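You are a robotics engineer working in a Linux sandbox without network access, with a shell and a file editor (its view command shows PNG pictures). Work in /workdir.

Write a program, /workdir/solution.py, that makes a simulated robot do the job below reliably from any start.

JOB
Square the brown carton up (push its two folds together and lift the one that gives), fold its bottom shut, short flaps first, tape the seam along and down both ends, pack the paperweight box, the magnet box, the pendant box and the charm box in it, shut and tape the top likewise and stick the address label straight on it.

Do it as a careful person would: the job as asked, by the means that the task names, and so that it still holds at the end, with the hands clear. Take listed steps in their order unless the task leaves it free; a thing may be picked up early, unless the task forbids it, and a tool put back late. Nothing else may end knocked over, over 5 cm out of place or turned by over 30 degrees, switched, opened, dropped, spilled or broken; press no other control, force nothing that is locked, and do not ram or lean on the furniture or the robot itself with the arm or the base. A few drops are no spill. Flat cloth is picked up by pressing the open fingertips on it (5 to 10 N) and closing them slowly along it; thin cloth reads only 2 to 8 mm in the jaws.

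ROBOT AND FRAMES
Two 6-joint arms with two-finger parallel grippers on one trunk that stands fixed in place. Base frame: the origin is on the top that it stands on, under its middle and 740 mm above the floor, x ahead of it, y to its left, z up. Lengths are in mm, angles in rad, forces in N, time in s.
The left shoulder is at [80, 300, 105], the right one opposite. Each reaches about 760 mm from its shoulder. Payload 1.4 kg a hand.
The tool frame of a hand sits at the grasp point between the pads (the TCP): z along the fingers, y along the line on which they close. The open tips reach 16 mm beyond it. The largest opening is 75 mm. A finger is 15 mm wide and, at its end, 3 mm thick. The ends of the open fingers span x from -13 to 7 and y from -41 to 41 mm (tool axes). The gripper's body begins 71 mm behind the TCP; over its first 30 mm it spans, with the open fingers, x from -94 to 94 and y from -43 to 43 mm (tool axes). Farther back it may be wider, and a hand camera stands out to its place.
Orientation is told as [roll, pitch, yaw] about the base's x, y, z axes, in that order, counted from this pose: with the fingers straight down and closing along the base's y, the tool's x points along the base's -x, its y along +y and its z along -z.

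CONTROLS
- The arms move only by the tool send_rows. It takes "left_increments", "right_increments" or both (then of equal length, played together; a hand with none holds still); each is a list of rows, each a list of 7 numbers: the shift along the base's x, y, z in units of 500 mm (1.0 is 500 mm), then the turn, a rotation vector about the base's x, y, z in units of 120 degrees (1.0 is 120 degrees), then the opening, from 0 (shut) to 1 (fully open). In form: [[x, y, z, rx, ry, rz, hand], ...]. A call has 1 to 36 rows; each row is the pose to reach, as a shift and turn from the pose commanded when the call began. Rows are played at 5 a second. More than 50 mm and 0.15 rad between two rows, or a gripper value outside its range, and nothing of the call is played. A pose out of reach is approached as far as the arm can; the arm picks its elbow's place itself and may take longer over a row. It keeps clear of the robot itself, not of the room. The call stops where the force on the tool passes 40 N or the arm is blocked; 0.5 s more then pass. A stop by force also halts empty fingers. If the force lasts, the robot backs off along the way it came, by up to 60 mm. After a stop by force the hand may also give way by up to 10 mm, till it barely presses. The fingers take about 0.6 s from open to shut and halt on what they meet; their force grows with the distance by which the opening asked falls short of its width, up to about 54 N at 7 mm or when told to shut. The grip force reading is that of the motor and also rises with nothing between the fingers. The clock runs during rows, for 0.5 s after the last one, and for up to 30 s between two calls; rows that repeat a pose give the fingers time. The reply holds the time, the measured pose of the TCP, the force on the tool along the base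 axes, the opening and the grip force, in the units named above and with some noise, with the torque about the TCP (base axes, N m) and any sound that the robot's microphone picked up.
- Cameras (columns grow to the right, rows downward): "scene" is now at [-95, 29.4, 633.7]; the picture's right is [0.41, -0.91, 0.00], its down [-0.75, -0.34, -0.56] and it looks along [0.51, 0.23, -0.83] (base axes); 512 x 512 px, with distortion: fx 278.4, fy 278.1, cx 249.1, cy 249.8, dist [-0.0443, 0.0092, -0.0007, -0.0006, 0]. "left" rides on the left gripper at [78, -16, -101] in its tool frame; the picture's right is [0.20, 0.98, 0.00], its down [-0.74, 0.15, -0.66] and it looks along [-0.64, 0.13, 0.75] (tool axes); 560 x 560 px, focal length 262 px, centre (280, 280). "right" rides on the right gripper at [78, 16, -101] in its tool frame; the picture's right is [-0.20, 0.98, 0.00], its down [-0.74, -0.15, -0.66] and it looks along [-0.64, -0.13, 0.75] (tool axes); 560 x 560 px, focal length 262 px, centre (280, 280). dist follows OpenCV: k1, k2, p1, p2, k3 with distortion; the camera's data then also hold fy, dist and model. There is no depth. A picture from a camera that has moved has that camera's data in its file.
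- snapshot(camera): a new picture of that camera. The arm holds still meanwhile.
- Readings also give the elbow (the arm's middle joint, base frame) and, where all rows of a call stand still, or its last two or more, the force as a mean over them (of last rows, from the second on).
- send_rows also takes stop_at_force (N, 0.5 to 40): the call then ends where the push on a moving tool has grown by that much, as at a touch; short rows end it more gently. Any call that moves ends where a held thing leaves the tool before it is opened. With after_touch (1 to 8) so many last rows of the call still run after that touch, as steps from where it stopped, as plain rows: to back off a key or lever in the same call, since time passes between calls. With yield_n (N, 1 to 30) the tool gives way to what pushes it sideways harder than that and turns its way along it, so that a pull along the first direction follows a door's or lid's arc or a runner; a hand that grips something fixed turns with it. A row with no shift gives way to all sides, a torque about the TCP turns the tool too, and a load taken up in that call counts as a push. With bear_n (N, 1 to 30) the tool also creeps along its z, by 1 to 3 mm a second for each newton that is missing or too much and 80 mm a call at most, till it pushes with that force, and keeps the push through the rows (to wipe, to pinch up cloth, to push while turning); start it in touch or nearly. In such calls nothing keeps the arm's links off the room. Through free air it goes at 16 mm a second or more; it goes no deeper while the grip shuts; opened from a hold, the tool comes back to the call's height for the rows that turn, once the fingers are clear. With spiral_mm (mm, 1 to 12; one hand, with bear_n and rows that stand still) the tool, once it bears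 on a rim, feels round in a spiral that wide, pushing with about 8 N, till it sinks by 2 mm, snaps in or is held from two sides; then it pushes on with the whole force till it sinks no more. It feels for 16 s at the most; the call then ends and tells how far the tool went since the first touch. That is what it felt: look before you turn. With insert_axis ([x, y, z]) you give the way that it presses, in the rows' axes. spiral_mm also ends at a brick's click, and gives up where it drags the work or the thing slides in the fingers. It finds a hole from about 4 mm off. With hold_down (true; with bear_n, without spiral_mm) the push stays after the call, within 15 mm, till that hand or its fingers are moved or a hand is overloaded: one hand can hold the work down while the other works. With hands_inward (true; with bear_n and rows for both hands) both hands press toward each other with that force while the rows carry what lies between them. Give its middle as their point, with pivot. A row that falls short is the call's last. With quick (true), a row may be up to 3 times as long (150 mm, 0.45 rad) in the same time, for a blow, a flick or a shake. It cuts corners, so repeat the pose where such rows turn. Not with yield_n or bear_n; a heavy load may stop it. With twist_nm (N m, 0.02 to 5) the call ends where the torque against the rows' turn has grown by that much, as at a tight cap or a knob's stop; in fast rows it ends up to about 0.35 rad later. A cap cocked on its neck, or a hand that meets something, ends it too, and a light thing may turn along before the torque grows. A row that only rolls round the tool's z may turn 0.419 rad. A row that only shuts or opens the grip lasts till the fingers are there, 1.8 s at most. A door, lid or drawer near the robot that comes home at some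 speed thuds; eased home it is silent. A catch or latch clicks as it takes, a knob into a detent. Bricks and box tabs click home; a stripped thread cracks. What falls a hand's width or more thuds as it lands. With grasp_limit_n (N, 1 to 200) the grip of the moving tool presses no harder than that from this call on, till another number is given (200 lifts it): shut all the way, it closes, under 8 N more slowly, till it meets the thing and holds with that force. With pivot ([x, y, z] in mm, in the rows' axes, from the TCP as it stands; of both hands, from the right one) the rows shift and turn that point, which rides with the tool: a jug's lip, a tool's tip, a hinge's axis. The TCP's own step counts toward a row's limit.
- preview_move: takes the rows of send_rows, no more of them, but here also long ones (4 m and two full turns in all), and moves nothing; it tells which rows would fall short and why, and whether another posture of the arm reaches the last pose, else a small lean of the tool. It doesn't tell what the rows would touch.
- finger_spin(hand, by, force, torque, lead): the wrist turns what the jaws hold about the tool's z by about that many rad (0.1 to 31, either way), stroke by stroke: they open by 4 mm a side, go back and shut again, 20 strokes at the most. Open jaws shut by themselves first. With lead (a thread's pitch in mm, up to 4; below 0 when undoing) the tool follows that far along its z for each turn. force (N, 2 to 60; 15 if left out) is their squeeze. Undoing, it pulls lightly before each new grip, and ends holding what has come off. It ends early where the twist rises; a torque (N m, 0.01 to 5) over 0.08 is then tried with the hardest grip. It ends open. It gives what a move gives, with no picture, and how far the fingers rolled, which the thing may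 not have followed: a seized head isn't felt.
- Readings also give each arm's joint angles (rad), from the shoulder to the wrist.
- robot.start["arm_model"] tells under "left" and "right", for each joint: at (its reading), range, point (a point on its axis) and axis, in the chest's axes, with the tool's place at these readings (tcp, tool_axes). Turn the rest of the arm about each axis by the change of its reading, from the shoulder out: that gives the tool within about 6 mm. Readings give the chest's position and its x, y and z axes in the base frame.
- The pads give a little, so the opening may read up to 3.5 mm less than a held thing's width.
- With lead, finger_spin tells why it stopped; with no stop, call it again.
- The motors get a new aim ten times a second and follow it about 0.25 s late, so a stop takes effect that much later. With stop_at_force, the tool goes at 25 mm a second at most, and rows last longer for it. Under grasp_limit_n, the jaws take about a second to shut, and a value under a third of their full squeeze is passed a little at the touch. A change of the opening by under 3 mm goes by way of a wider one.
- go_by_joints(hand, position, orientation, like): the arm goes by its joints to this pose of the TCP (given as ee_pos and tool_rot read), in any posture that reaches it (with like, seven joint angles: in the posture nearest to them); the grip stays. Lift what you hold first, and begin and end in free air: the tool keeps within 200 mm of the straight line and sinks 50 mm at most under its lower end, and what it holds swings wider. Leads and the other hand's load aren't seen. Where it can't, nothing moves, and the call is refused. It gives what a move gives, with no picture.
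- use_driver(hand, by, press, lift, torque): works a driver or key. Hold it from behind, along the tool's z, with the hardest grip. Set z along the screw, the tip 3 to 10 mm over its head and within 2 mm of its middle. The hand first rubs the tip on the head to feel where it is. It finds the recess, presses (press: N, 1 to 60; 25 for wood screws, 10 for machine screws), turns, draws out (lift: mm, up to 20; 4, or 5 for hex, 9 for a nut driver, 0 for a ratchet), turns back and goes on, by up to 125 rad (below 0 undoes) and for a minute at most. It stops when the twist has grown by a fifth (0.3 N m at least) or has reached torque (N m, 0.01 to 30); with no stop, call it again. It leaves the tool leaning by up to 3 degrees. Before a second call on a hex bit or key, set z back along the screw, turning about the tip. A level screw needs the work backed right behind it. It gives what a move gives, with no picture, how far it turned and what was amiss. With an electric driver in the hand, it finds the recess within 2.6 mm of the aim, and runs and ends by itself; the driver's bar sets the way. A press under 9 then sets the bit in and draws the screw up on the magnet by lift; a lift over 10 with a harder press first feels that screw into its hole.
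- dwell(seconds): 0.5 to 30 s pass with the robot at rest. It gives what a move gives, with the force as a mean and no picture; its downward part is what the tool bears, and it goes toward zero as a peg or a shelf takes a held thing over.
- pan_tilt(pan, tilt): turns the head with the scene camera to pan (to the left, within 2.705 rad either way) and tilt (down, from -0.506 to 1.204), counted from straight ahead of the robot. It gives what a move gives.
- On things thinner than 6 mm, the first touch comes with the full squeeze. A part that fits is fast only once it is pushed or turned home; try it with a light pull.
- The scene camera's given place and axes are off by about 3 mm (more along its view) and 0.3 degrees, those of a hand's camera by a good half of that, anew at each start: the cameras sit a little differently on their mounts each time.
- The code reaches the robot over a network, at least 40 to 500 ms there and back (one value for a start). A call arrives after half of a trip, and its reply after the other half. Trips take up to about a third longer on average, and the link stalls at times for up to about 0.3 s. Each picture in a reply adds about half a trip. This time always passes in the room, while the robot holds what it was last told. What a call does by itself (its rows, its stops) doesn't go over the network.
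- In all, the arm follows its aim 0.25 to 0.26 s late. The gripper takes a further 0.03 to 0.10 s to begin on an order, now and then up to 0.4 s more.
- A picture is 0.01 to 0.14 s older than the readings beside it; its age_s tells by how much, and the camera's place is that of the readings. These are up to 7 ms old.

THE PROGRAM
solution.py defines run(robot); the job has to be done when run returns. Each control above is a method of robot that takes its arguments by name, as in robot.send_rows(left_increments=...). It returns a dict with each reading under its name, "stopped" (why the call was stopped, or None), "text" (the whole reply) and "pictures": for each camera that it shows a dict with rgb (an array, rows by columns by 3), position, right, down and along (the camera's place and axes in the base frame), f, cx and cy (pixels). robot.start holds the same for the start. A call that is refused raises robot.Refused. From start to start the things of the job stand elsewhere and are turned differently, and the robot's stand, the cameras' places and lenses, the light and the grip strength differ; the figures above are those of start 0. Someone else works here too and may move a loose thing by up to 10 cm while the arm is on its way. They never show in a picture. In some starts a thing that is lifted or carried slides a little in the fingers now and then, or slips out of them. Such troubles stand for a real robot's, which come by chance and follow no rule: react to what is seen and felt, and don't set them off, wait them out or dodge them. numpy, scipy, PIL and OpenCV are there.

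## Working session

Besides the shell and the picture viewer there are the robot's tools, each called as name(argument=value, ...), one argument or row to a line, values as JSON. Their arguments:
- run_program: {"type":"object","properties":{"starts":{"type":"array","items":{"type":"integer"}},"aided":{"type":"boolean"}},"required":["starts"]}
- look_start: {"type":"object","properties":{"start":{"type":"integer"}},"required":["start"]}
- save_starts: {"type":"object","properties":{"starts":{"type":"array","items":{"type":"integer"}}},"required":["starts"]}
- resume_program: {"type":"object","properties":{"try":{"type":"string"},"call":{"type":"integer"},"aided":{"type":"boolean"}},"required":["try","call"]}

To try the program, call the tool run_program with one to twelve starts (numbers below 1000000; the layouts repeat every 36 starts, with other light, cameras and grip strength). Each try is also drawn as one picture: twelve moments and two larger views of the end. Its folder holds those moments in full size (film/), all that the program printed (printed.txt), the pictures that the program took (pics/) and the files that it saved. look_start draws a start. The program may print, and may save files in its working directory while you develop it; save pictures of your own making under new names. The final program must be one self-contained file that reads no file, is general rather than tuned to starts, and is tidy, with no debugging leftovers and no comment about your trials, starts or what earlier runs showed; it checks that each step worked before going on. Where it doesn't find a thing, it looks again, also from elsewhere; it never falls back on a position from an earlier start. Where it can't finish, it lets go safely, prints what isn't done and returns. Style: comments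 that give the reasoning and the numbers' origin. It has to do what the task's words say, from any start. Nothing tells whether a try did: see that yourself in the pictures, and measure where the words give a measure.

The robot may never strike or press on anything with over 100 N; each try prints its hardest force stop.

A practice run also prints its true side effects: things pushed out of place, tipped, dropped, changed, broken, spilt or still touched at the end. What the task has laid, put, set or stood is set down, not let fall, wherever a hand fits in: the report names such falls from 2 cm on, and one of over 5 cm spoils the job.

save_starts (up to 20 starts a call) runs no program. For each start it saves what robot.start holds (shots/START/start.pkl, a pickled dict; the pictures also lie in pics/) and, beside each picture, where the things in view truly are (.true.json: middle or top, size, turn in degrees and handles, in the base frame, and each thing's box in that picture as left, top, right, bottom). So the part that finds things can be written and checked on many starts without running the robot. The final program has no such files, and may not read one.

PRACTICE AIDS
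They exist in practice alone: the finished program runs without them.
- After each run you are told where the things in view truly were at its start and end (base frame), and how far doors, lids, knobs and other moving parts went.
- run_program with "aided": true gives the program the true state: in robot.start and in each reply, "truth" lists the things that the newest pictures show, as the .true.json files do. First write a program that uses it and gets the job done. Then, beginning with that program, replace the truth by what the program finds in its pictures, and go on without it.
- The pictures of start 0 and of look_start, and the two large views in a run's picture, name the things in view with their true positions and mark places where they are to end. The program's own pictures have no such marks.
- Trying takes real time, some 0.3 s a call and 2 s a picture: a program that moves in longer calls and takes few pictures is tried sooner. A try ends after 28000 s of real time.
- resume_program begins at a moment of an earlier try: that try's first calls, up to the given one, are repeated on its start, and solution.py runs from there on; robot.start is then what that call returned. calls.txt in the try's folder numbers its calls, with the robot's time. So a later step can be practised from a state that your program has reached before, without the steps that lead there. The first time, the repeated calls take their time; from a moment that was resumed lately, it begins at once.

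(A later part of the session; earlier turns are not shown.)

```bash
cd /workdir && wc -l src/*.py dev/drv.py && cat src/a_core.py
```

```text
  439 src/a_core.py
  318 src/b_sight.py
  119 src/c_things.py
  145 src/d_bench.py
  388 src/e_carton.py
  353 src/f_tools.py
   19 src/g_run.py
   79 dev/drv.py
 1860 total
import functools
import itertools

import numpy as np
import cv2
from scipy import ndimage, optimize
from scipy.spatial.transform import Rotation

# ---------------------------------------------------------------- geometry (mm, rad, N)

HANDS = ('left', 'right')
SIDE = {'left': 1, 'right': -1}
X, Y, UP = np.eye(3)
LEVEL = np.array([1., 1., 0.])
DEG = np.pi / 180
POINTING_DOWN = np.diag([-1., 1., -1.])     # the tool's axes at roll = pitch = yaw = 0


class Trouble(Exception):
    """A step didn't work."""


def check(condition, what):
    if not condition:
        raise Trouble(what)


def vec(*a):
    return np.array(a, float)


def norm(v):
    return float(np.linalg.norm(v))


def unit(v):
    return np.asarray(v, float) / norm(v)


def heading(a):
    return vec(np.cos(a), np.sin(a), 0)


def angle_of(v):
    return float(np.arctan2(v[1], v[0]))


def wrap(a, period=2 * np.pi):
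    return (a + period / 2) % period - period / 2


def turn(v):
    """Rotation matrix of a rotation vector."""
    return cv2.Rodrigues(np.asarray(v, float))[0]


def turn_of(R):
    return Rotation.from_matrix(R).as_rotvec()


def frame(z, x):
    """Axes with this z, and with x as near to the given one as can be."""
    z = unit(z)
    x = unit(x - z * (z @ x))
    return np.column_stack([x, np.cross(z, x), z])


def down(yaw, lean=0., toward=None):
    """Fingers down and closing across yaw, the tips leaning out toward a heading (yaw unless given)."""
    toward = yaw if toward is None else toward
    return turn(-lean * heading(toward + np.pi / 2)) @ turn(yaw * UP) @ POINTING_DOWN


def slab(middle, yaw, length, width, z0, z1):
    """The corners of an upright box."""
    corners = np.array([(x * length / 2, y * width / 2, z) for x in (-1, 1) for y in (-1, 1) for z in (z0, z1)])
    return vec(*middle[:2], 0) + corners @ turn(yaw * UP).T


# ---------------------------------------------------------------- the arms

# Link lengths and joint ranges are those of robot.start["arm_model"], with both arms in one sign convention.
NOMINAL_BASE = {'left': vec(60, 300, 105), 'right': vec(60, -300, 105)}
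BASE = dict(NOMINAL_BASE)
UPPER_ARM, FOREARM, FOREARM_BEND, WRIST = 264., 252.2, 0.2402, 74.
TCP_FROM_WRIST = vec(44, 0, 166.2)
LOW = vec(-2.583, -1.536, 0.035, -1.536, -1.536, -2.059)
HIGH = vec(2.583, 2.059, 3.054, 1.536, 1.536, 2.059)
STIFFNESS = vec(80, 80, 80, 10, 10, 10) * 1000      # N mm per rad: joint lag against the torque read
TIP = vec(0, 0, 16)                                 # the fingertips in the tool frame


def chain(hand, q):
    """TCP, tool axes, and a point on and the axis of each joint."""
    A = turn(q[0] * UP)
    shoulder = BASE[hand] + 20 * A[:, 0]
    elbow = shoulder + A @ turn(q[1] * Y) @ UP * UPPER_ARM
    pitch = elbow + A @ turn((q[1] + q[2] - FOREARM_BEND) * Y) @ UP * FOREARM
    H = A @ turn((q[1] + q[2] + q[3]) * Y)
    wrist = pitch + WRIST * H[:, 2]
    R = H @ turn(q[4] * X) @ turn(q[5] * UP)
    points = np.array([BASE[hand], shoulder, elbow, pitch, wrist, wrist])
    axes = np.array([UP, A[:, 1], A[:, 1], A[:, 1], H[:, 0], R[:, 2]])
    return wrist + R @ TCP_FROM_WRIST, R, points, axes


def joints_for(hand, p, R):
    """The joint angles for a pose, and how far they are from the ends of their ranges (below 0: out of reach)."""
    d = p - R @ TCP_FROM_WRIST - BASE[hand]
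    yaw = angle_of(d)
    M = turn(-yaw * UP) @ R
    pitch = (np.arctan2(M[0, 2], M[2, 2]) + np.pi / 4) % (2 * np.pi) - np.pi / 4
    out, up = np.hypot(d[0], d[1]) - 20 - WRIST * np.sin(pitch), d[2] - WRIST * np.cos(pitch)
    span = np.hypot(out, up)
    bend = np.arccos(np.clip((span ** 2 - UPPER_ARM ** 2 - FOREARM ** 2) / (2 * UPPER_ARM * FOREARM), -1, 1))
    shoulder = np.arctan2(out, up) - np.arctan2(FOREARM * np.sin(bend), UPPER_ARM + FOREARM * np.cos(bend))
    elbow = bend + FOREARM_BEND
    q = vec(yaw, shoulder, elbow, pitch - shoulder - elbow, np.arcsin(np.clip(-M[1, 2], -1, 1)),
            np.arctan2(M[1, 0], M[1, 1]))
    return q, min((q - LOW).min(), (HIGH - q).min(), (UPPER_ARM + FOREARM - span) / 100)


def reach(hand, aim):
    """joints_for an aim. High up or far out, the wrist can't bend enough for the fingers to point down: they then
    lean outward about the aim's point, till the wrist has 0.1 rad to spare."""
    R = aim.R
    for _ in range(30):
        q, margin = joints_for(hand, aim.p - R @ aim.at, R)
        over = q[3] - (HIGH[3] - .1)
        if over < .001:
            break
        R = turn(-min(.4 * over, .06) * heading(q[0] + np.pi / 2)) @ R
    return q, margin


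def torques(hand, q, force, at):
    """Joint torques with which the arm pushes with force at a point of the tool."""
    p, R, points, axes = chain(hand, q)
    return np.cross(axes, p + R @ at - points) @ force


def bearing(hand, p):
    return angle_of(p - BASE[hand])


class Aim:
    """Where a point of the tool (the fingertips unless given) is to be, the tool's axes, the opening in mm (None:
    as it is) and the force with which that point is to push there."""

    def __init__(self, p, R, gap=None, push=(0, 0, 0), at=TIP):
        self.p, self.R, self.gap, self.push, self.at = np.array(p, float), R, gap, np.array(push, float), at

    def but(self, shift=0., **changes):
        a = Aim(self.p + shift, self.R, self.gap, self.push, self.at)
        a.__dict__.update(changes)
        return a

    def back(self, by):
        """The same, drawn back along the fingers and not pushing."""
        return self.but(-by * self.R[:, 2], push=np.zeros(3))


# Balls (x, y, z, radius) that cover a finger and the rest of the hand, in the tool frame, and the camera's mast.
# The sizes are those of the robot's own parts as its cameras show them.
FINGER_BALLS = np.array([(-2, 2, 7, 9), (-8, 3, -12, 15), (-18, 4, -38, 24), (-55, 2, -47, 19), (-80, 2, -54, 13)], float)
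HAND_BALLS = np.array([(x, y, -77, 24) for x in (-10, -44, -77) for y in (-25, 25)]
                      + [(-44, 0, -120, 34), (-44, 0, -166, 36), (25, 0, -118, 12), (52, 0, -113, 17)], float)
CAMERA_BALL = {'left': vec(86, -17, -111, 22), 'right': vec(86, 17, -111, 22)}
MAST_BALLS = np.array([(0, 0, 30, 52), (0, 0, 90, 48), (-130, 0, 640, 90)]
                      + [(-160 * t, 0, 130 + 490 * t, 24) for t in np.linspace(0, 1, 14)])
ARM_BALLS = 16      # the last balls of Arms.balls: from the wrist's motor back to the foot


def gaps_between(A, B):
    return np.linalg.norm(A[:, None, :3] - B[None, :, :3], axis=2) - A[:, None, 3] - B[None, :, 3]


class Block:
    """Something to keep clear of: an upright box with this heading round each of its parts. The boxes go on far
    under the table, so that the gap to a thing's footprint is the one along the table, even where they overlap."""

    def __init__(self, parts, yaw):
        self.R = turn(yaw * UP)
        low, high = (np.array([end(part @ self.R, axis=0) for part in parts]) for end in (np.min, np.max))
        low[:, 2] = -1000
        self.middles, self.halves = (high + low)[:, None] / 2, (high - low)[:, None] / 2

    def floor(self):
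        """Points all over its footprint, as balls without a radius."""
        steps = np.linspace(-1, 1, 13)
        points = (self.middles + self.halves * vec(*[(x, y, 0) for x in steps for y in steps])).reshape(-1, 3)
        return np.c_[points @ self.R.T, 0 * points[:, 0]]

    def gaps(self, balls):
        d = np.abs(balls[:, :3] @ self.R - self.middles) - self.halves
        return (np.linalg.norm(np.maximum(d, 0), axis=2) + np.minimum(d.max(2), 0)).min(0) - balls[:, 3]


def plain_block(middle, yaw, length, width, height):
    return Block([slab(middle, yaw, length, width, 0, height)], yaw)


class Arms:
    """Moves both arms. The joints are springs of known stiffness, so a force is had by commanding the joints
    beyond the pose by torque / stiffness, and a surface is felt by how far the tool stays behind. All angles kept
    here are true ones: the reading plus that joint's offset."""

    def __init__(self, robot):
        self.robot, self.reply = robot, robot.start
        BASE.update(NOMINAL_BASE)
        self.offset = {h: np.zeros(6) for h in HANDS}
        self.shift = {h: np.zeros(3) for h in HANDS}
        self.sent = {h: self.joints(h) for h in HANDS}
        self.aim = {h: Aim(self.point(h), self.axes(h), 75.) for h in HANDS}
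        self.load = dict.fromkeys(HANDS)            # weight of a held tool and where in the tool frame it acts
        self.held = dict.fromkeys(HANDS, np.zeros((0, 4)))      # balls that cover what the hand holds
        self.blocks = {}
        self.sounds = []

    def call(self, name, **arguments):
        self.reply = getattr(self.robot, name)(**arguments)
        for line in self.reply['text'].split('\n'):
            if line.startswith('heard:'):
                self.sounds += line[6:].replace(',', ' ').split()
        return self.reply

    def heard(self):
        """The sounds since this was last asked."""
        sounds, self.sounds = self.sounds, []
        return sounds

    def joints(self, hand):
        R = Rotation.from_euler('xyz', self.reply[hand + '_tool_rot']).as_matrix() @ POINTING_DOWN
        return joints_for(hand, self.reply[hand + '_ee_pos'] + self.shift[hand], R)[0] + self.offset[hand]

    def axes(self, hand):
        return chain(hand, self.joints(hand))[1]

    def point(self, hand, at=TIP):
        p, R = chain(hand, self.joints(hand))[:2]
        return p + R @ at

    def gap(self, hand):
        return self.reply[hand + '_gripper_width']

    def force(self, hand):
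        return np.array(self.reply[hand + '_ft_force'])

    def set_offset(self, hand, offset, shift):
        self.shift[hand], BASE[hand] = shift, NOMINAL_BASE[hand] + shift
        self.sent[hand] = self.sent[hand] + offset - self.offset[hand]
        self.offset[hand] = offset
        self.aim[hand] = Aim(*chain(hand, self.sent[hand])[:2], self.aim[hand].gap, at=0 * X)

    def command(self, hand, aim):
        q, margin = reach(hand, aim)
        if margin < -0.1:
            raise Trouble(f'the {hand} hand cannot reach {aim.p.round()} {q.round(2)}')
        torque = torques(hand, q, aim.push, aim.at)
        if self.load[hand]:
            torque = torque + torques(hand, q, self.load[hand][0] * UP, self.load[hand][1])
        return np.clip(q + torque / STIFFNESS, LOW + .02 + self.offset[hand], HIGH - .02 + self.offset[hand])

    def between(self, hand, start, q0, end, t, by_joints):
        if by_joints:
            return q0 + t * (self.command(hand, end) - q0)
        p0 = start.p + start.R @ (end.at - start.at)
        R = turn(t * turn_of(end.R @ start.R.T)) @ start.R
        aim = Aim(p0 + t * (end.p - p0), R, None, start.push + t * (end.push - start.push), end.at)
        return self.command(hand, aim) + (1 - t) * (q0 - self.command(hand, start))     # a change of load fades in

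    def move(self, left=None, right=None, speed=150., spin=.65, by_joints=False, rest=0):
        """Takes each hand through an aim or a list of aims; the two lists are kept in step. Speeds are per
        second; rest is a number of rows for which the last pose is kept."""
        ways = {h: w if isinstance(w, list) else [w] for h, w in zip(HANDS, (left, right)) if w is not None}
        rows, last = {h: [] for h in ways}, dict(self.sent)
        for i in range(max(map(len, ways.values()))):
            ends = {h: w[min(i, len(w) - 1)] for h, w in ways.items()}
            ends = {h: a if a.gap is not None else a.but(gap=self.aim[h].gap) for h, a in ends.items()}
            count = 1
            while True:
                part = {h: [self.between(h, self.aim[h], last[h], ends[h], (k + 1) / count, by_joints)
                            for k in range(count)] for h in ways}
                over = max(self.excess(h, [last[h]] + part[h], speed, spin) for h in ways)
                if over <= 1:
                    break
                if count > 150:
                    raise Trouble('the way to a pose passes a twist of the wrist')
                count = max(count + 1, int(np.ceil(count * over)))
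            for h in ways:
                gaps = np.linspace(self.aim[h].gap, ends[h].gap, count + 1)[1:]
                rows[h] += zip(part[h], gaps)
                self.aim[h], last[h] = ends[h], part[h][-1]
        self.play({h: r + r[-1:] * rest for h, r in rows.items()})

    def follow(self, *stages, **options):
        """move, through stages that each hold an aim for every hand that takes part."""
        self.move(**{h: [stage[h] for stage in stages] for h in stages[0]}, **options)

    def settle(self, along=np.ones(3), speed=80, **aims):
        """Goes to the aims, then on by what friction and sag have left of the way. Returns those additions."""
        self.move(**aims, speed=speed)
        extra = {h: along * np.clip(a.p - self.point(h, a.at), -20, 20) for h, a in aims.items()}
        self.move(**{h: a.but(extra[h]) for h, a in aims.items()}, speed=speed)
        return extra

    def as_read(self, hand, q):
        p, R = chain(hand, q - self.offset[hand])[:2]
        return p - self.shift[hand], R

    def excess(self, hand, qs, speed, spin):
        """The longest of these rows, in parts of what is allowed (five rows a second, 50 mm and 0.15 rad at most).
        Near a twist of the wrist its joints swing much faster than the tool, so they get a limit of their own."""
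        poses = [self.as_read(hand, q) for q in qs]
        return max(abs(np.diff(qs, axis=0)).max() / .25,
                   *(max(norm(b[0] - a[0]) / min(speed / 5, 49), norm(turn_of(b[1] @ a[1].T)) / min(spin / 5, .148))
                     for a, b in zip(poses, poses[1:])))

    def play(self, rows):
        for first in range(0, len(next(iter(rows.values()))), 36):
            arguments = {}
            for h, r in rows.items():
                p0, R0 = self.as_read(h, self.sent[h])
                arguments[h + '_increments'] = [
                    [*((p - p0) / 500).tolist(), *(turn_of(R @ R0.T) / (120 * DEG)).tolist(), float(gap / 75)]
                    for (p, R), gap in ((self.as_read(h, q), gap) for q, gap in r[first:first + 36])]
                self.sent[h] = r[first:first + 36][-1][0]
            reply = self.call('send_rows', **arguments)
            if reply['stopped'] or 'out of reach' in reply['text']:
                why = reply['stopped'] or next(s for s in reply['text'].split('\n') if 'out of reach' in s)
                for h in rows:
                    self.relax(h)
                raise Trouble(f'a move ended early ({why})')

    def relax(self, hand):
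        """After a call that ended early, makes the commanded pose a known one again: where the hand is."""
        self.aim[hand] = Aim(self.point(hand), self.axes(hand), self.aim[hand].gap)
        self.sent[hand] = self.command(hand, self.aim[hand])
        p, R = self.as_read(hand, self.sent[hand])
        try:
            self.call('go_by_joints', hand=hand, position=p.tolist(),
                      orientation=Rotation.from_matrix(R @ POINTING_DOWN).as_euler('xyz').tolist())
        except self.robot.Refused:
            self.sent[hand] = self.joints(hand)

    def grip(self, hand, gap):
        self.move(**{hand: self.aim[hand].but(gap=gap)}, rest=3)

    def balls(self, hand, q, gap=None):
        """Balls that cover the arm and what it holds."""
        p, R, (foot, shoulder, elbow, pitch, wrist, _), axes = chain(hand, q)
        finger = FINGER_BALLS + vec(0, (self.aim[hand].gap if gap is None else gap) / 2, 0, 0)
        tool = np.vstack([self.held[hand], finger, finger * vec(1, -1, 1, 1), HAND_BALLS, CAMERA_BALL[hand]])
        forearm = turn(FOREARM_BEND * axes[1]) @ (pitch - elbow) * np.cos(FOREARM_BEND)     # it is set off the elbow
        arm = [(*(wrist - 58 * axes[4]), 44), (*((pitch + wrist) / 2 - 40 * axes[4]), 38), (*pitch, 40)]
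        arm += [(*(pitch - t * forearm), r) for t, r in ((.17, 34), (.34, 34), (.5, 36), (.67, 40), (.84, 62), (1, 46))] + [(*elbow, 46)]
        arm += [(*(elbow + t * (shoulder - elbow)), 36) for t in (.2, .4, .6, .8, 1)] + [(*(foot - 55 * UP), 46)]
        return np.vstack([np.c_[p + tool[:, :3] @ R.T, tool[:, 3]], arm])

    def clearances(self, hand, q, fixed, gap=None, touching=()):
        """Gaps to the table, to what stands behind the robot, to fixed balls, to the arm itself, to the space over
        the arm's foot (where a pose no longer fixes the posture) and to each block."""
        B = self.balls(hand, q, gap)
        out = (chain(hand, q)[2][4] - BASE[hand]) @ heading(q[0])
        return vec((B[:-3, 2] - B[:-3, 3]).min(), (B[:, 0] - B[:, 3]).min() + 170, gaps_between(B, fixed).min(),
                   gaps_between(B[:-ARM_BALLS], B[-7:]).min(), out - 130,
                   *(k.gaps(B[:-2]).min() for name, k in self.blocks.items() if name not in touching))

    def crowding(self, *stages, touching=(), alone=False):
        """How ill the arms fit into these stages: the sum of the squares by which each clearance, and the joints'
        margin at 200 mm per rad, falls short of 25 mm. A lean that the reach forces on a hand counts likewise.
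        With alone, an arm that has no aim in a stage is taken to be out of the way."""
        total = 0
        for stage in stages:
            postures = {h: reach(h, aim) for h, aim in stage.items()}
            for h, (q, margin) in postures.items():
                other = HANDS[h == 'left']
                fixed = (np.vstack([MAST_BALLS, self.balls(other, postures[other][0], stage[other].gap)]) if other in stage
                         else MAST_BALLS if alone else self.fixed_balls(h))
                room = np.r_[200 * margin, 25 - 100 * norm(chain(h, q)[1] - stage[h].R),
                             self.clearances(h, q, fixed, stage[h].gap, touching)]
                total += (np.maximum(25 - room, 0) ** 2 + 10 * np.minimum(room, 0) ** 2).sum()
        return total

    def fixed_balls(self, hand):
        other = HANDS[hand == 'left']
        return np.vstack([MAST_BALLS, self.balls(other, self.joints(other))])

    def route(self, hand, aim):
        """Joint angles through which the arm gets to an aim, 25 mm clear of everything (less only of what it is
        nearer to at the start or the end): straight, or else along two random trees grown from both ends."""
        start, end, fixed = self.sent[hand], self.command(hand, aim), self.fixed_balls(hand)
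        gap = max(self.aim[hand].gap, aim.gap or 0)
        at_end = self.clearances(hand, end, fixed, gap)
        if at_end[2] < 3:
            raise Trouble(f'the {hand} hand has no room at {aim.p.round()}')
        need = np.minimum(25, np.minimum(self.clearances(hand, start, fixed, gap), at_end) - 2)
        lever = vec(500, 500, 400, 250, 200, 150)       # mm that a part of the hand moves per rad of each joint

        def free(a, b):
            steps = int(norm((b - a) * lever) / 20) + 2
            order = sorted(range(1, steps + 1), key=lambda k: -(k & -k))        # coarse ones first
            return all((self.clearances(hand, a + (b - a) * k / steps, fixed, gap) >= need).all() for k in order)

        def nearest(ways, q):
            return ways[np.linalg.norm((np.array([way[-1] for way in ways]) - q) * lever, axis=1).argmin()]

        if free(start, end):
            return []
        chance, trees = np.random.default_rng(0), ([[start]], [[end]])      # each tree as the ways from its root
        for k in range(4000):
            own, other = trees[k % 2], trees[1 - k % 2]
            target = start + (end - start) * chance.random() + chance.normal(size=6) * (100 + k / 5) / lever
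            way = nearest(own, target)
            step = np.clip(target, LOW + .12, HIGH - .12) - way[-1]
            node = way[-1] + step * min(1, 150 / norm(step * lever))
            if free(way[-1], node):
                own.append(way + [node])
                rest = nearest(other, node)
                if free(node, rest[-1]):
                    way, short = (own[-1] + rest[::-1])[::1 - 2 * (k % 2)], []
                    while len(way) > 1:         # corners are cut where that is free
                        way = way[next(i for i in range(len(way) - 1, 0, -1) if i == 1 or free(way[0], way[i])):]
                        short.append(way[0])
                    return short[:-1]
        raise Trouble(f'there is no free way for the {hand} hand to {aim.p.round()}')

    def travel(self, **aims):
        """Takes the hands to these aims round whatever is in the way, one after the other."""
        order = list(aims)
        try:
            detour = self.route(order[0], aims[order[0]])
        except Trouble:
            order.reverse()
            detour = self.route(order[0], aims[order[0]])
        for h in order:
            detour = detour if h == order[0] else self.route(h, aims[h])
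            self.move(**{h: [Aim(*chain(h, q)[:2], at=0 * X) for q in detour] + [aims[h]]},
                      by_joints=True, speed=230, spin=.73)
```

```bash
cd /workdir && cat src/b_sight.py src/c_things.py
```

```text
# ---------------------------------------------------------------- pictures

# A pixel's tint is log(red / green), log(blue / green), each less that of the table top in the same camera, which
# takes out the light and the camera's cast. A colour is a direction of tint in degrees, a tolerance, and the least
# and greatest strength; the least is about half that of the pure colour, so an outline falls where the edge is.
COLOURS = {'card': (-52, 20, .22, 9), 'wood': (-57, 25, .135, .31), 'floor': (-45, 40, .06, .16),
           'red': (-3, 17, .35, 9), 'roll': (-50, 24, .2, 9), 'paperweight box': (175, 35, .27, 9),
           'magnet box': (-32, 12, .42, 9), 'pendant box': (-97, 22, .33, 9), 'charm box': (105, 35, .24, 9)}
GOODS = tuple(name for name in COLOURS if name.endswith('box'))
CIRCLE = np.array([heading(a) for a in np.arange(20) * np.pi / 10])


class Picture:
    """A picture with its camera's place; balls cover the robot as it stood."""

    def __init__(self, camera, data, balls):
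        self.camera, self.balls = camera, balls
        self.log = np.log(cv2.GaussianBlur(data['rgb'].astype(np.float32), (0, 0), .6) + 4)
        self.given = np.array(data['position']), frame(data['along'], np.array(data['right']))
        self.position, self.axes = self.given
        self.focal, self.centre = vec(data['f'], data.get('fy', data['f'])), vec(data['cx'], data['cy'])
        self.distortion = np.array(data.get('dist', np.zeros(5)))
        self.table = np.zeros(3, np.float32)        # the table top's log colour

    def distorted(self, u):
        k1, k2, p1, p2, k3 = self.distortion
        x, y, r = u[..., :1], u[..., 1:], np.minimum((u * u).sum(-1, keepdims=True), 4)
        return u * (1 + r * (k1 + r * (k2 + r * k3)) + 2 * (p1 * y + p2 * x)) + r * vec(p2, p1)

    def pixels(self, points):
        d = (points - self.position) @ self.axes
        return self.centre + self.focal * self.distorted(np.clip(d[..., :2] / np.maximum(d[..., 2:], 1e-3), -4, 4))

    def onto(self, pixels, z):
        """Where the rays of these pixels come down to the height z (far off if they don't)."""
        seen = u = ((pixels - self.centre) / self.focal).reshape(-1, 2)
        for _ in range(4):
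            u = u + seen - self.distorted(u)
        rays = np.c_[u, np.ones(len(u))] @ self.axes.T
        return self.position + rays * (self.position[2] - z) / np.maximum(-rays[:, 2:], 1e-3)

    def sample(self, image, points):
        """The image's values at a grid of points; 0 where they are out of view."""
        u = (self.pixels(points) - .5).astype(np.float32)
        return cv2.remap(image.astype(np.float32), u[..., 0], u[..., 1], cv2.INTER_LINEAR)

    def mask(self, colour):
        """How far each pixel, from 0 to 1, is of a colour."""
        log = self.log - self.table
        red, blue, light = log[..., 0] - log[..., 1], log[..., 2] - log[..., 1], log[..., 1]
        strength = np.hypot(red, blue)
        if colour == 'table':
            return ((strength < .06) & (abs(light) < .4)).astype(np.float32)
        if colour == 'dark':
            return ((strength < .25) & (light < -.5)).astype(np.float32)
        if colour == 'white':       # paper is lighter than the table by 0.25 and bluer by 0.04; its print is closed over
            white = (strength < .15) & (light + 2 * blue > .17)
            return cv2.morphologyEx(white.astype(np.float32), cv2.MORPH_CLOSE, np.ones((3, 3)))
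        hue, tolerance, least, most = COLOURS[colour]
        right = (abs(wrap(np.arctan2(blue, red) - hue * DEG)) < tolerance * DEG) & (strength < most)
        mask = right * np.clip((strength / least - .75) * 2, 0, 1)
        return np.maximum(mask, holes(mask)) if colour in (*GOODS, 'card') else mask        # an emblem, a label, the goods inside

    def cover(self, parts):
        """The pixels that these convex parts cover."""
        image = np.zeros(self.log.shape[:2], np.uint8)
        for part in parts:
            if ((part - self.position) @ self.axes[:, 2]).min() > 5:
                cv2.fillConvexPoly(image, cv2.convexHull(self.pixels(part).astype(np.int32)), 1)
        return image

    def robot(self):
        """The pixels that the robot may hide; what rides with the camera needs no margin."""
        away = np.linalg.norm(self.balls[:, :3] - self.position, axis=1)
        return self.cover(b[:3] + (b[3] + 8 * (d > 180)) * CIRCLE @ frame(b[:3] - self.position, vec(.3, .5, .8)).T
                          for b, d in zip(self.balls, away) if d > b[3] + 20)


def holes(mask):
    return ndimage.binary_fill_holes(mask > .5) & (mask <= .5)


def grid(x0, x1, y0, y1, z, cell):
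    """Points on a level plane, x by rows and y by columns."""
    x, y = np.meshgrid(np.arange(x0, x1, cell), np.arange(y0, y1, cell), indexing='ij')
    return np.dstack([x, y, 0 * x + z])


class View:
    """The surroundings of a shape in one picture, in cells of about cell mm, for comparing outlines."""

    def __init__(self, picture, mask, hidden, parts, cell):
        self.picture, points = picture, np.vstack(parts)
        per_mm = picture.focal[0] / norm(points.mean(0) - picture.position)
        u, margin = picture.pixels(points), (12 + 5 * cell) * per_mm
        self.corner = np.clip(u.min(0) - margin, 0, mask.shape[0] - 8).astype(int)
        end = np.clip(u.max(0) + margin, self.corner + 8, mask.shape[0]).astype(int)
        self.size = np.maximum((end - self.corner) / max(cell * per_mm, 1), 4).astype(int)
        self.scale = self.size / (end - self.corner)
        window = np.s_[self.corner[1]:end[1], self.corner[0]:end[0]]
        self.mask, self.known = (cv2.resize(a[window].astype(np.float32), tuple(self.size), interpolation=cv2.INTER_AREA)
                                 for a in (mask, np.maximum(1 - hidden, mask)))

    def draw(self, parts):
        image = np.zeros(4 * self.size[::-1], np.uint8)         # four times as fine, for parts of a cell
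        for part in parts:
            u = (self.picture.pixels(part) - self.corner) * self.scale * 4 - .5
            cv2.fillConvexPoly(image, cv2.convexHull((u * 16).astype(np.int32)), 255, shift=4)
        return cv2.resize(image, tuple(self.size), interpolation=cv2.INTER_AREA) / np.float32(255)

    def misfit(self, parts):
        return cv2.GaussianBlur(self.draw(parts) * self.known - self.mask, (0, 0), 1.1).ravel()

    def overlap(self, parts):
        """Cells that both the shape and the colour cover, and those that either does near the shape."""
        drawn = self.draw(parts)
        near = cv2.dilate(drawn, np.ones((9, 9))) > 0
        return vec(np.minimum(drawn * self.known, self.mask).sum(), np.maximum(drawn * self.known, self.mask)[near].sum())


def fit(pictures, colour, shape, guess, steps, others=(), cells=(12, 5, 2), trust=0):
    """The numbers for which shape(numbers), a list of convex parts, best covers a colour, and the share of overlap.
    Each of steps moves the outline by about 1 mm. The robot and the other parts given may hide some of it; where
    they hide nearly all, the share tends to trust."""
    x, steps = np.array(guess, float), np.array(steps, float)
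    layers = [(p, p.mask(colour) * (1 - p.cover(others)), p.robot() | p.cover(others)) for p in pictures]
    for cell in cells:
        for _ in range(10):
            views = [View(*layer, shape(x), cell) for layer in layers]

            def misfit(at):
                parts = shape(at)
                return np.concatenate([v.misfit(parts) for v in views])

            now = misfit(x)
            slopes = np.column_stack([misfit(x + d / 2) - misfit(x - d / 2) for d in np.diag(steps * cell)])
            change = np.clip(np.linalg.solve(slopes.T @ slopes + .15 * np.eye(len(x)), -slopes.T @ now), -2.5, 2.5)
            x += change * steps * cell
            if abs(change).max() < .12:
                break
    both, either = sum(v.overlap(shape(x)) for v in views)
    return x, (both + 40 * trust) / (either + 10 + 30 * trust)


def search(pictures, z, layers, within):
    """The places and headings at which patterns, drawn round the origin, best match their colours at the height z.
    Layers holds for each colour its convex parts and those that cover them."""
    cell, half = 5, 48
    points, maps = grid(*within, z, cell), []
    for colour, _, _ in layers:
        masks = [(p, p.mask(colour)) for p in pictures]
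        votes = sum(p.sample(2 * m - np.maximum(1 - p.robot(), m), points) for p, m in masks)
        maps.append(np.pad(np.clip(votes, -1, 1), half))
    yaws, scores = np.arange(60) * np.pi / 30, []
    for yaw in yaws:
        score = 0
        for votes, (_, parts, covers) in zip(maps, layers):
            pattern = np.zeros((2 * half + 1,) * 2, np.float32)
            for part, value in [(p, 1) for p in parts] + [(p, 0) for p in covers]:
                u = (part @ turn(yaw * UP).T)[:, 1::-1] / cell + half
                cv2.fillConvexPoly(pattern, cv2.convexHull(u.round().astype(np.int32)), value)
            rim = cv2.dilate(pattern, np.ones((7, 7))) - pattern        # there the colour must end
            score = score + cv2.matchTemplate(votes, pattern - rim / 2, cv2.TM_CCORR) / pattern.sum()
        scores.append(score)
    scores, found = np.array(scores), []
    for _ in range(3):
        k, i, j = np.unravel_index(scores.argmax(), scores.shape)
        found.append(vec(*points[i, j, :2], yaws[k]))
        scores[:, max(i - 10, 0):i + 11, max(j - 10, 0):j + 11] = -9       # the next lies at least 50 mm away
    return found


# ---------------------------------------------------------------- the cameras, and the arms' true place

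LANDMARK_HEIGHT = {**dict.fromkeys(GOODS, 48), 'hub': 54}


def landmarks(picture):
    """The pixels of the goods' emblems and of the tape roll's hub. Each is a hole in another colour, and so is
    wholly in view if it is found at all. Its middle is taken on its own level, not in the slanted picture."""
    found = {}
    for name, z in LANDMARK_HEIGHT.items():
        hue, tolerance, least, _ = COLOURS['roll' if name == 'hub' else name]
        log = picture.log - picture.table
        red, blue = log[..., 0] - log[..., 1], log[..., 2] - log[..., 1]
        outer = (abs(wrap(np.arctan2(blue, red) - hue * DEG)) < tolerance * DEG) & (np.hypot(red, blue) > least)
        inner = picture.mask('red') > .5 if name == 'hub' else (np.hypot(red, blue) < .2) & (log[..., 1] > 0)
        labels, _ = ndimage.label(holes(outer))
        for k, window in enumerate(ndimage.find_objects(labels), 1):
            hole = labels[window] == k
            if hole.sum() < 12 or inner[window][hole].mean() < .4:
                continue
            points = picture.onto(np.argwhere(hole)[:, ::-1] + vec(window[1].start, window[0].start) + .5, z)
            depth = (points - picture.position) @ picture.axes[:, 2]
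            area = depth ** 3 / picture.focal.prod() / (picture.position[2] - z)        # of each pixel, on that level
            middle = area @ points / area.sum()
            usual = 4400 if name == 'hub' else 650      # mm2: a disc 75 mm across; a star or a round figure
            if abs(np.log(area.sum() / usual)) < (.4 if name == 'hub' else 1.1) and middle[0] > 20 and depth.max() < 1200:
                found[name] = picture.pixels(middle)
    return found


class Eyes:
    """Takes pictures, and finds how far the cameras and the joints are from where they are read."""

    def __init__(self, arms):
        self.arms, self.pan = arms, None
        self.error = {c: np.zeros(6) for c in ('scene', *HANDS)}        # shift and turn of each camera on its mount
        self.tables = {c: [] for c in self.error}
        self.mount = {}
        for h in HANDS:
            p, R = chain(h, arms.joints(h))[:2]
            position, axes = Picture(h, arms.reply['pictures'][h], None).given
            self.mount[h] = (position - p) @ R, R.T @ axes

    def turn_head(self, pan):
        if pan != self.pan:
            self.arms.call('pan_tilt', pan=float(pan), tilt=.95)        # that tilt looks at the middle of the table
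            self.pan = pan

    def look(self, camera):
        data = self.arms.robot.snapshot(camera=camera)['pictures'][camera]
        picture = Picture(camera, data, np.vstack([self.arms.balls(h, self.arms.joints(h)) for h in HANDS]))
        if camera in HANDS:
            R = picture.axes @ self.mount[camera][1].T
            picture.joints = joints_for(camera, picture.position - R @ self.mount[camera][0] + self.arms.shift[camera], R)[0]
        self.place(picture)
        points = grid(-40, 380, -340, 340, 0, 6)        # the arms stand on the table, so it spans this much
        seen = picture.sample(picture.log, points)[picture.sample(1 - picture.robot(), points) > .99]
        grey = seen[(np.hypot(*(seen[:, ::2] - seen[:, 1:2]).T) < .18) & (seen[:, 1] > 4.4)]
        if len(grey) > 250:
            self.tables[camera].append(np.median(grey, 0))
        picture.table = np.median(self.tables[camera] or self.tables['scene'], 0)
        return picture

    def place(self, picture, error=None, offset=None, shift=0.):
        """Sets a picture's camera where it truly was."""
        error = self.error[picture.camera] if error is None else error
        position, axes = picture.given
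        if picture.camera in HANDS:
            offset = self.arms.offset[picture.camera] if offset is None else offset
            p, R = chain(picture.camera, picture.joints + offset)[:2]
            position, axes = p + shift + R @ self.mount[picture.camera][0], R @ self.mount[picture.camera][1]
        picture.position, picture.axes = position + axes @ error[:3], axes @ turn(error[3:])

    def look_round(self):
        pictures = []
        for pan in (-.75, .75, 0):
            self.turn_head(pan)
            pictures.append(self.look('scene'))
        return pictures

    def viewpoints(self, hand, target, count, chance):
        """Poses, as unlike as chance makes them, in which a hand's camera sees a target beyond the fingertips."""
        arms, found = self.arms, []
        sight = frame(vec(-.35, 0, .94), X)             # in the tool frame: the upper half of the picture
        nearest = max(170, norm(target - BASE[hand]) - 480)
        fixed = arms.fixed_balls(hand)
        for _ in range(4000):
            toward = unit(chance.normal(size=3) - 1.2 * UP)
            aim = Aim(target - toward * chance.uniform(nearest, nearest + 170),
                      frame(toward, chance.normal(size=3)) @ sight.T, 75., at=self.mount[hand][0])
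            q, margin = joints_for(hand, aim.p - aim.R @ aim.at, aim.R)
            if toward[2] < -.4 and margin > .12 and aim.p[2] < 480 and arms.clearances(hand, q, fixed, 75).min() > 30:
                found.append((q, aim))
                if len(found) == count:
                    break
        return found

    def tour(self, hand, targets):
        """Pictures of the targets from many postures of an arm, the nearer target twice as often."""
        arms, chance, pictures = self.arms, np.random.default_rng(1), []
        near, far = sorted(targets, key=lambda t: norm(t - BASE[hand] * vec(1, .4, 1)))
        poses = self.viewpoints(hand, near, 9, chance) + self.viewpoints(hand, far, 5, chance)
        while poses:
            poses.sort(key=lambda pose: norm((pose[0] - arms.sent[hand]) * vec(3, 2, 2, 1, 1, 1)))
            try:
                arms.travel(**{hand: poses.pop(0)[1]})
            except Trouble:
                continue
            pictures.append(self.look(hand))
        return pictures

    def adjust(self, pictures, home):
        """Fits the landmarks' places, the cameras' errors, the joints' offsets and a shift of each arm's foot to
        the pictures; returns the median miss in pixels. Each unknown is counted in its usual size: 3 mm and 0.3
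        degrees for the head's camera, half that for a hand's, 0.7 degrees for the big joints and 2 for the wrist's.
        At the home posture the readings are true to 3 mm along the table, which ties the shift to the offsets."""
        seen = [(p, landmarks(p)) for p in pictures]
        rough = {n: np.median([p.onto(f[n], z)[0] for p, f in seen if n in f], 0)
                 for n, z in LANDMARK_HEIGHT.items() if any(n in f for _, f in seen)}
        seen = [(p, {n: u for n, u in f.items() if norm(p.onto(u, rough[n][2])[0] - rough[n]) < 130}) for p, f in seen]
        camera_size, joint_size = vec(3, 3, 3, .3 * DEG, .3 * DEG, .3 * DEG), vec(.7, .7, .7, 2, 2, 2) * DEG

        def unpack(x):
            errors = {'scene': (x[:6] * camera_size,)}
            for h, y in zip(HANDS, (x[6:21], x[21:36])):
                moved = chain(h, home[h] + y[6:12] * joint_size)[0] - chain(h, home[h])[0]
                errors[h] = y[:6] * camera_size * .6, y[6:12] * joint_size, (3 * y[12:] - moved) * vec(1, 1, 0) + y[14] * UP
            return errors, {n: p + d * vec(100, 100, 1) for (n, p), d in zip(rough.items(), x[36:].reshape(-1, 3))}

        def misses(x):
            errors, places = unpack(x)
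            for p, _ in seen:
                self.place(p, *errors[p.camera])
            return np.concatenate([p.pixels(places[n]) - u for p, f in seen for n, u in f.items()])

        x = np.zeros(36 + 3 * len(rough))
        for trusted in (30, 6, 2):      # pixels; a greater miss, as of a thing moved meanwhile, counts ever less
            x = optimize.least_squares(lambda x: np.r_[trusted * np.arctan(misses(x) / trusted) / 1.2, x], x,
                                       max_nfev=12, ftol=1e-3).x
        miss, errors = np.median(abs(misses(x))), unpack(x)[0]
        self.error = {c: e[0] for c, e in errors.items()}
        for h in HANDS:
            self.arms.set_offset(h, *errors[h][1:])
        return miss


# ---------------------------------------------------------------- the things

# Sizes are measured on the things. A pose is x, y and a heading, followed by whatever else of the thing can change.
LONG, SHORT, FLAP = 203., 143., 70.         # the carton from hinge to hinge, and a flap
BODY, CARD = 104., 4.                       # its height when shut, and the thickness of the card
FLAT, OPEN = 339., 241.                     # from fold to fold when flat; its height with the flaps of both ends open


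def at(pose, x=0., y=0., z=0.):
    """A point given in the axes of a pose."""
    return vec(pose[0], pose[1], z) + x * heading(pose[2]) + y * heading(pose[2] + np.pi / 2)


def flat_shape(pose):
    """The flat carton, heading from the fold that stays down to the one that gives; its bottom flaps lie to the right."""
    return [slab(pose, pose[2], FLAT, OPEN, 0, 11)]


def tube_shape(pose):
    """The opened carton on its front wall, heading as when flat; then the angle to which the short walls have risen."""
    x, z = (SHORT + CARD) * np.cos(pose[3]), (SHORT + CARD) * np.sin(pose[3])
    return [np.array([at(pose, s * (LONG + CARD) / 2 + t * x, y, t * z)
                      for s in (-1, 1) for t in (0, 1) for y in (-OPEN / 2, OPEN / 2)])]


def box_shape(pose, top):
    """The upright carton, heading along its seam; then how far the upper flaps are folded (the long ones on the left
    and the right, and the short ones), and how far it is out of square."""
    parts = [slab((0, 0), 0, 201, 141, 0, top)]         # as they look: the corners are rounded, the flaps cut back
    for s, long_angle in zip((1, -1), pose[3:5]):
        parts.append(np.array([(x, s * (70.5 - r * np.sin(long_angle)), top - 2 + r * np.cos(long_angle))
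                               for x in (-96, 96) for r in (0, 73)]))
        parts.append(np.array([(s * (100.5 - r * np.sin(pose[5])), y, top - 5 + r * np.cos(pose[5]))
                               for y in (-67, 67) for r in (0, 75)]))
    return [at(pose) + part @ np.array([heading(pose[2]), heading(pose[2] + np.pi / 2 + pose[6]), UP]) for part in parts]


def good_shape(pose):
    return [slab(pose, pose[2], 54, 54, 8, 48)]


def board_shape(pose):
    return [slab(pose, pose[2], 200, 200, 0, 8)]


# The tape gun lies on its side and heads toward its roller. Its red parts are the handle and the hub of the roll.
GUN_RED = [slab((-88, -18), 0, 130, 20, 17, 41), vec(37, 8.5, 54) + 37.5 * CIRCLE]
GUN_ROLL = np.vstack([vec(37, 8.5, z) + 54 * CIRCLE for z in (4, 54)])
GUN_GRIP, GUN_ROLLER, ROLLER_RADIUS = vec(-40, -18, 29), vec(141, -50, 29), 12.5


def gun_shape(pose, parts=GUN_RED):
    return [at(pose) + part @ turn(pose[2] * UP).T for part in parts]


def gun_bulk(pose):
    return gun_shape(pose, GUN_RED + [GUN_ROLL, slab((125, -35), 0, 58, 56, 2, 56)])


LABEL_LENGTH, LABEL_WIDTH, FEEDER_TOP = 114., 76., 75.


def label_shape(pose, z=FEEDER_TOP):
    """The label, heading toward the end that stands out over the feeder."""
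    return [slab(pose, pose[2], LABEL_LENGTH, LABEL_WIDTH, z, z + .3)]


def feeder_shape(pose):
    return [slab(at(pose, -26), pose[2], 118, 120, 0, FEEDER_TOP)]


def label_bulk(pose):
    return label_shape(pose) + feeder_shape(pose)


class Kind:
    """How a thing is recognised: the colour and shape that are compared, the change of each of the pose's numbers
    that moves its outline by 1 mm, the turn after which it looks the same, and all that it fills."""

    def __init__(self, colour, shape, steps, symmetry, bulk=None, least=.7, cells=(12, 5, 2)):
        self.colour, self.shape, self.steps, self.symmetry = colour, shape, (1, 1, *steps), symmetry
        self.bulk, self.least, self.cells = bulk or (lambda pose: [np.vstack(shape(pose))]), least, cells


ON_FLAPS = BODY + FLAP
KINDS = {'flat': Kind('card', flat_shape, (.006,), np.pi, least=.8),
         'tube': Kind('card', tube_shape, (.006, .008), np.pi, least=.85),
         'upturned': Kind('card', lambda pose: box_shape(pose, ON_FLAPS), (.008, .02, .02, .02, .012), np.pi, least=.85),
         'upright': Kind('card', lambda pose: box_shape(pose, BODY), (.008, .02, .02, .02, .012), np.pi, least=.85),
         'gun': Kind('red', gun_shape, (.008,), 2 * np.pi, gun_bulk, least=.55),
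         'label': Kind('white', label_shape, (.02,), 2 * np.pi, label_bulk, least=.55, cells=(8, 4, 2)),
         'board': Kind('wood', board_shape, (.008,), np.pi / 2, least=.55),
         **{name: Kind(name, good_shape, (.03,), np.pi / 2, least=.5, cells=(8, 4, 2)) for name in GOODS}}


def table_edges(pictures):
    """The table's front, right and left edge: where, going outward, grey gives way to the floor's beige."""
    points = grid(0, 800, -1000, 1000, 0, 5)
    votes = np.clip(sum(p.sample((p.mask('table') - 2 * p.mask('floor')) * (1 - p.robot()), points) for p in pictures), -2, 1)
    front = 5 * np.cumsum(votes[:, 130:270].sum(1)).argmax()
    across = votes[:front // 5].sum(0)
    return front, -5 * np.cumsum(across[200::-1]).argmax(), 5 * np.cumsum(across[200:]).argmax()


def slot_side(pictures, pose):
    """1 if the flat carton heads as its pose says, -1 if the other way. The slots between the flaps of its upper
    layer are dark lines that lie 30 mm from the middle, toward the fold that stays down."""
    depth = np.zeros(2)
    for p in pictures:
        light, known = p.log[..., 1], (1 - p.robot())
        for k, side in enumerate((-30, 30)):
            for y in (-85, 85):
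                points = np.array([[at(pose, side + dx, y + dy, 10) for dx in range(-16, 17)] for dy in range(-24, 25, 3)])
                if p.sample(known, points).min() > .99:
                    profile = p.sample(light, points).mean(0)
                    depth[k] = max(depth[k], min(profile[:6].mean(), profile[-6:].mean()) - profile.min())
    return 1 if depth[0] >= depth[1] else -1
```

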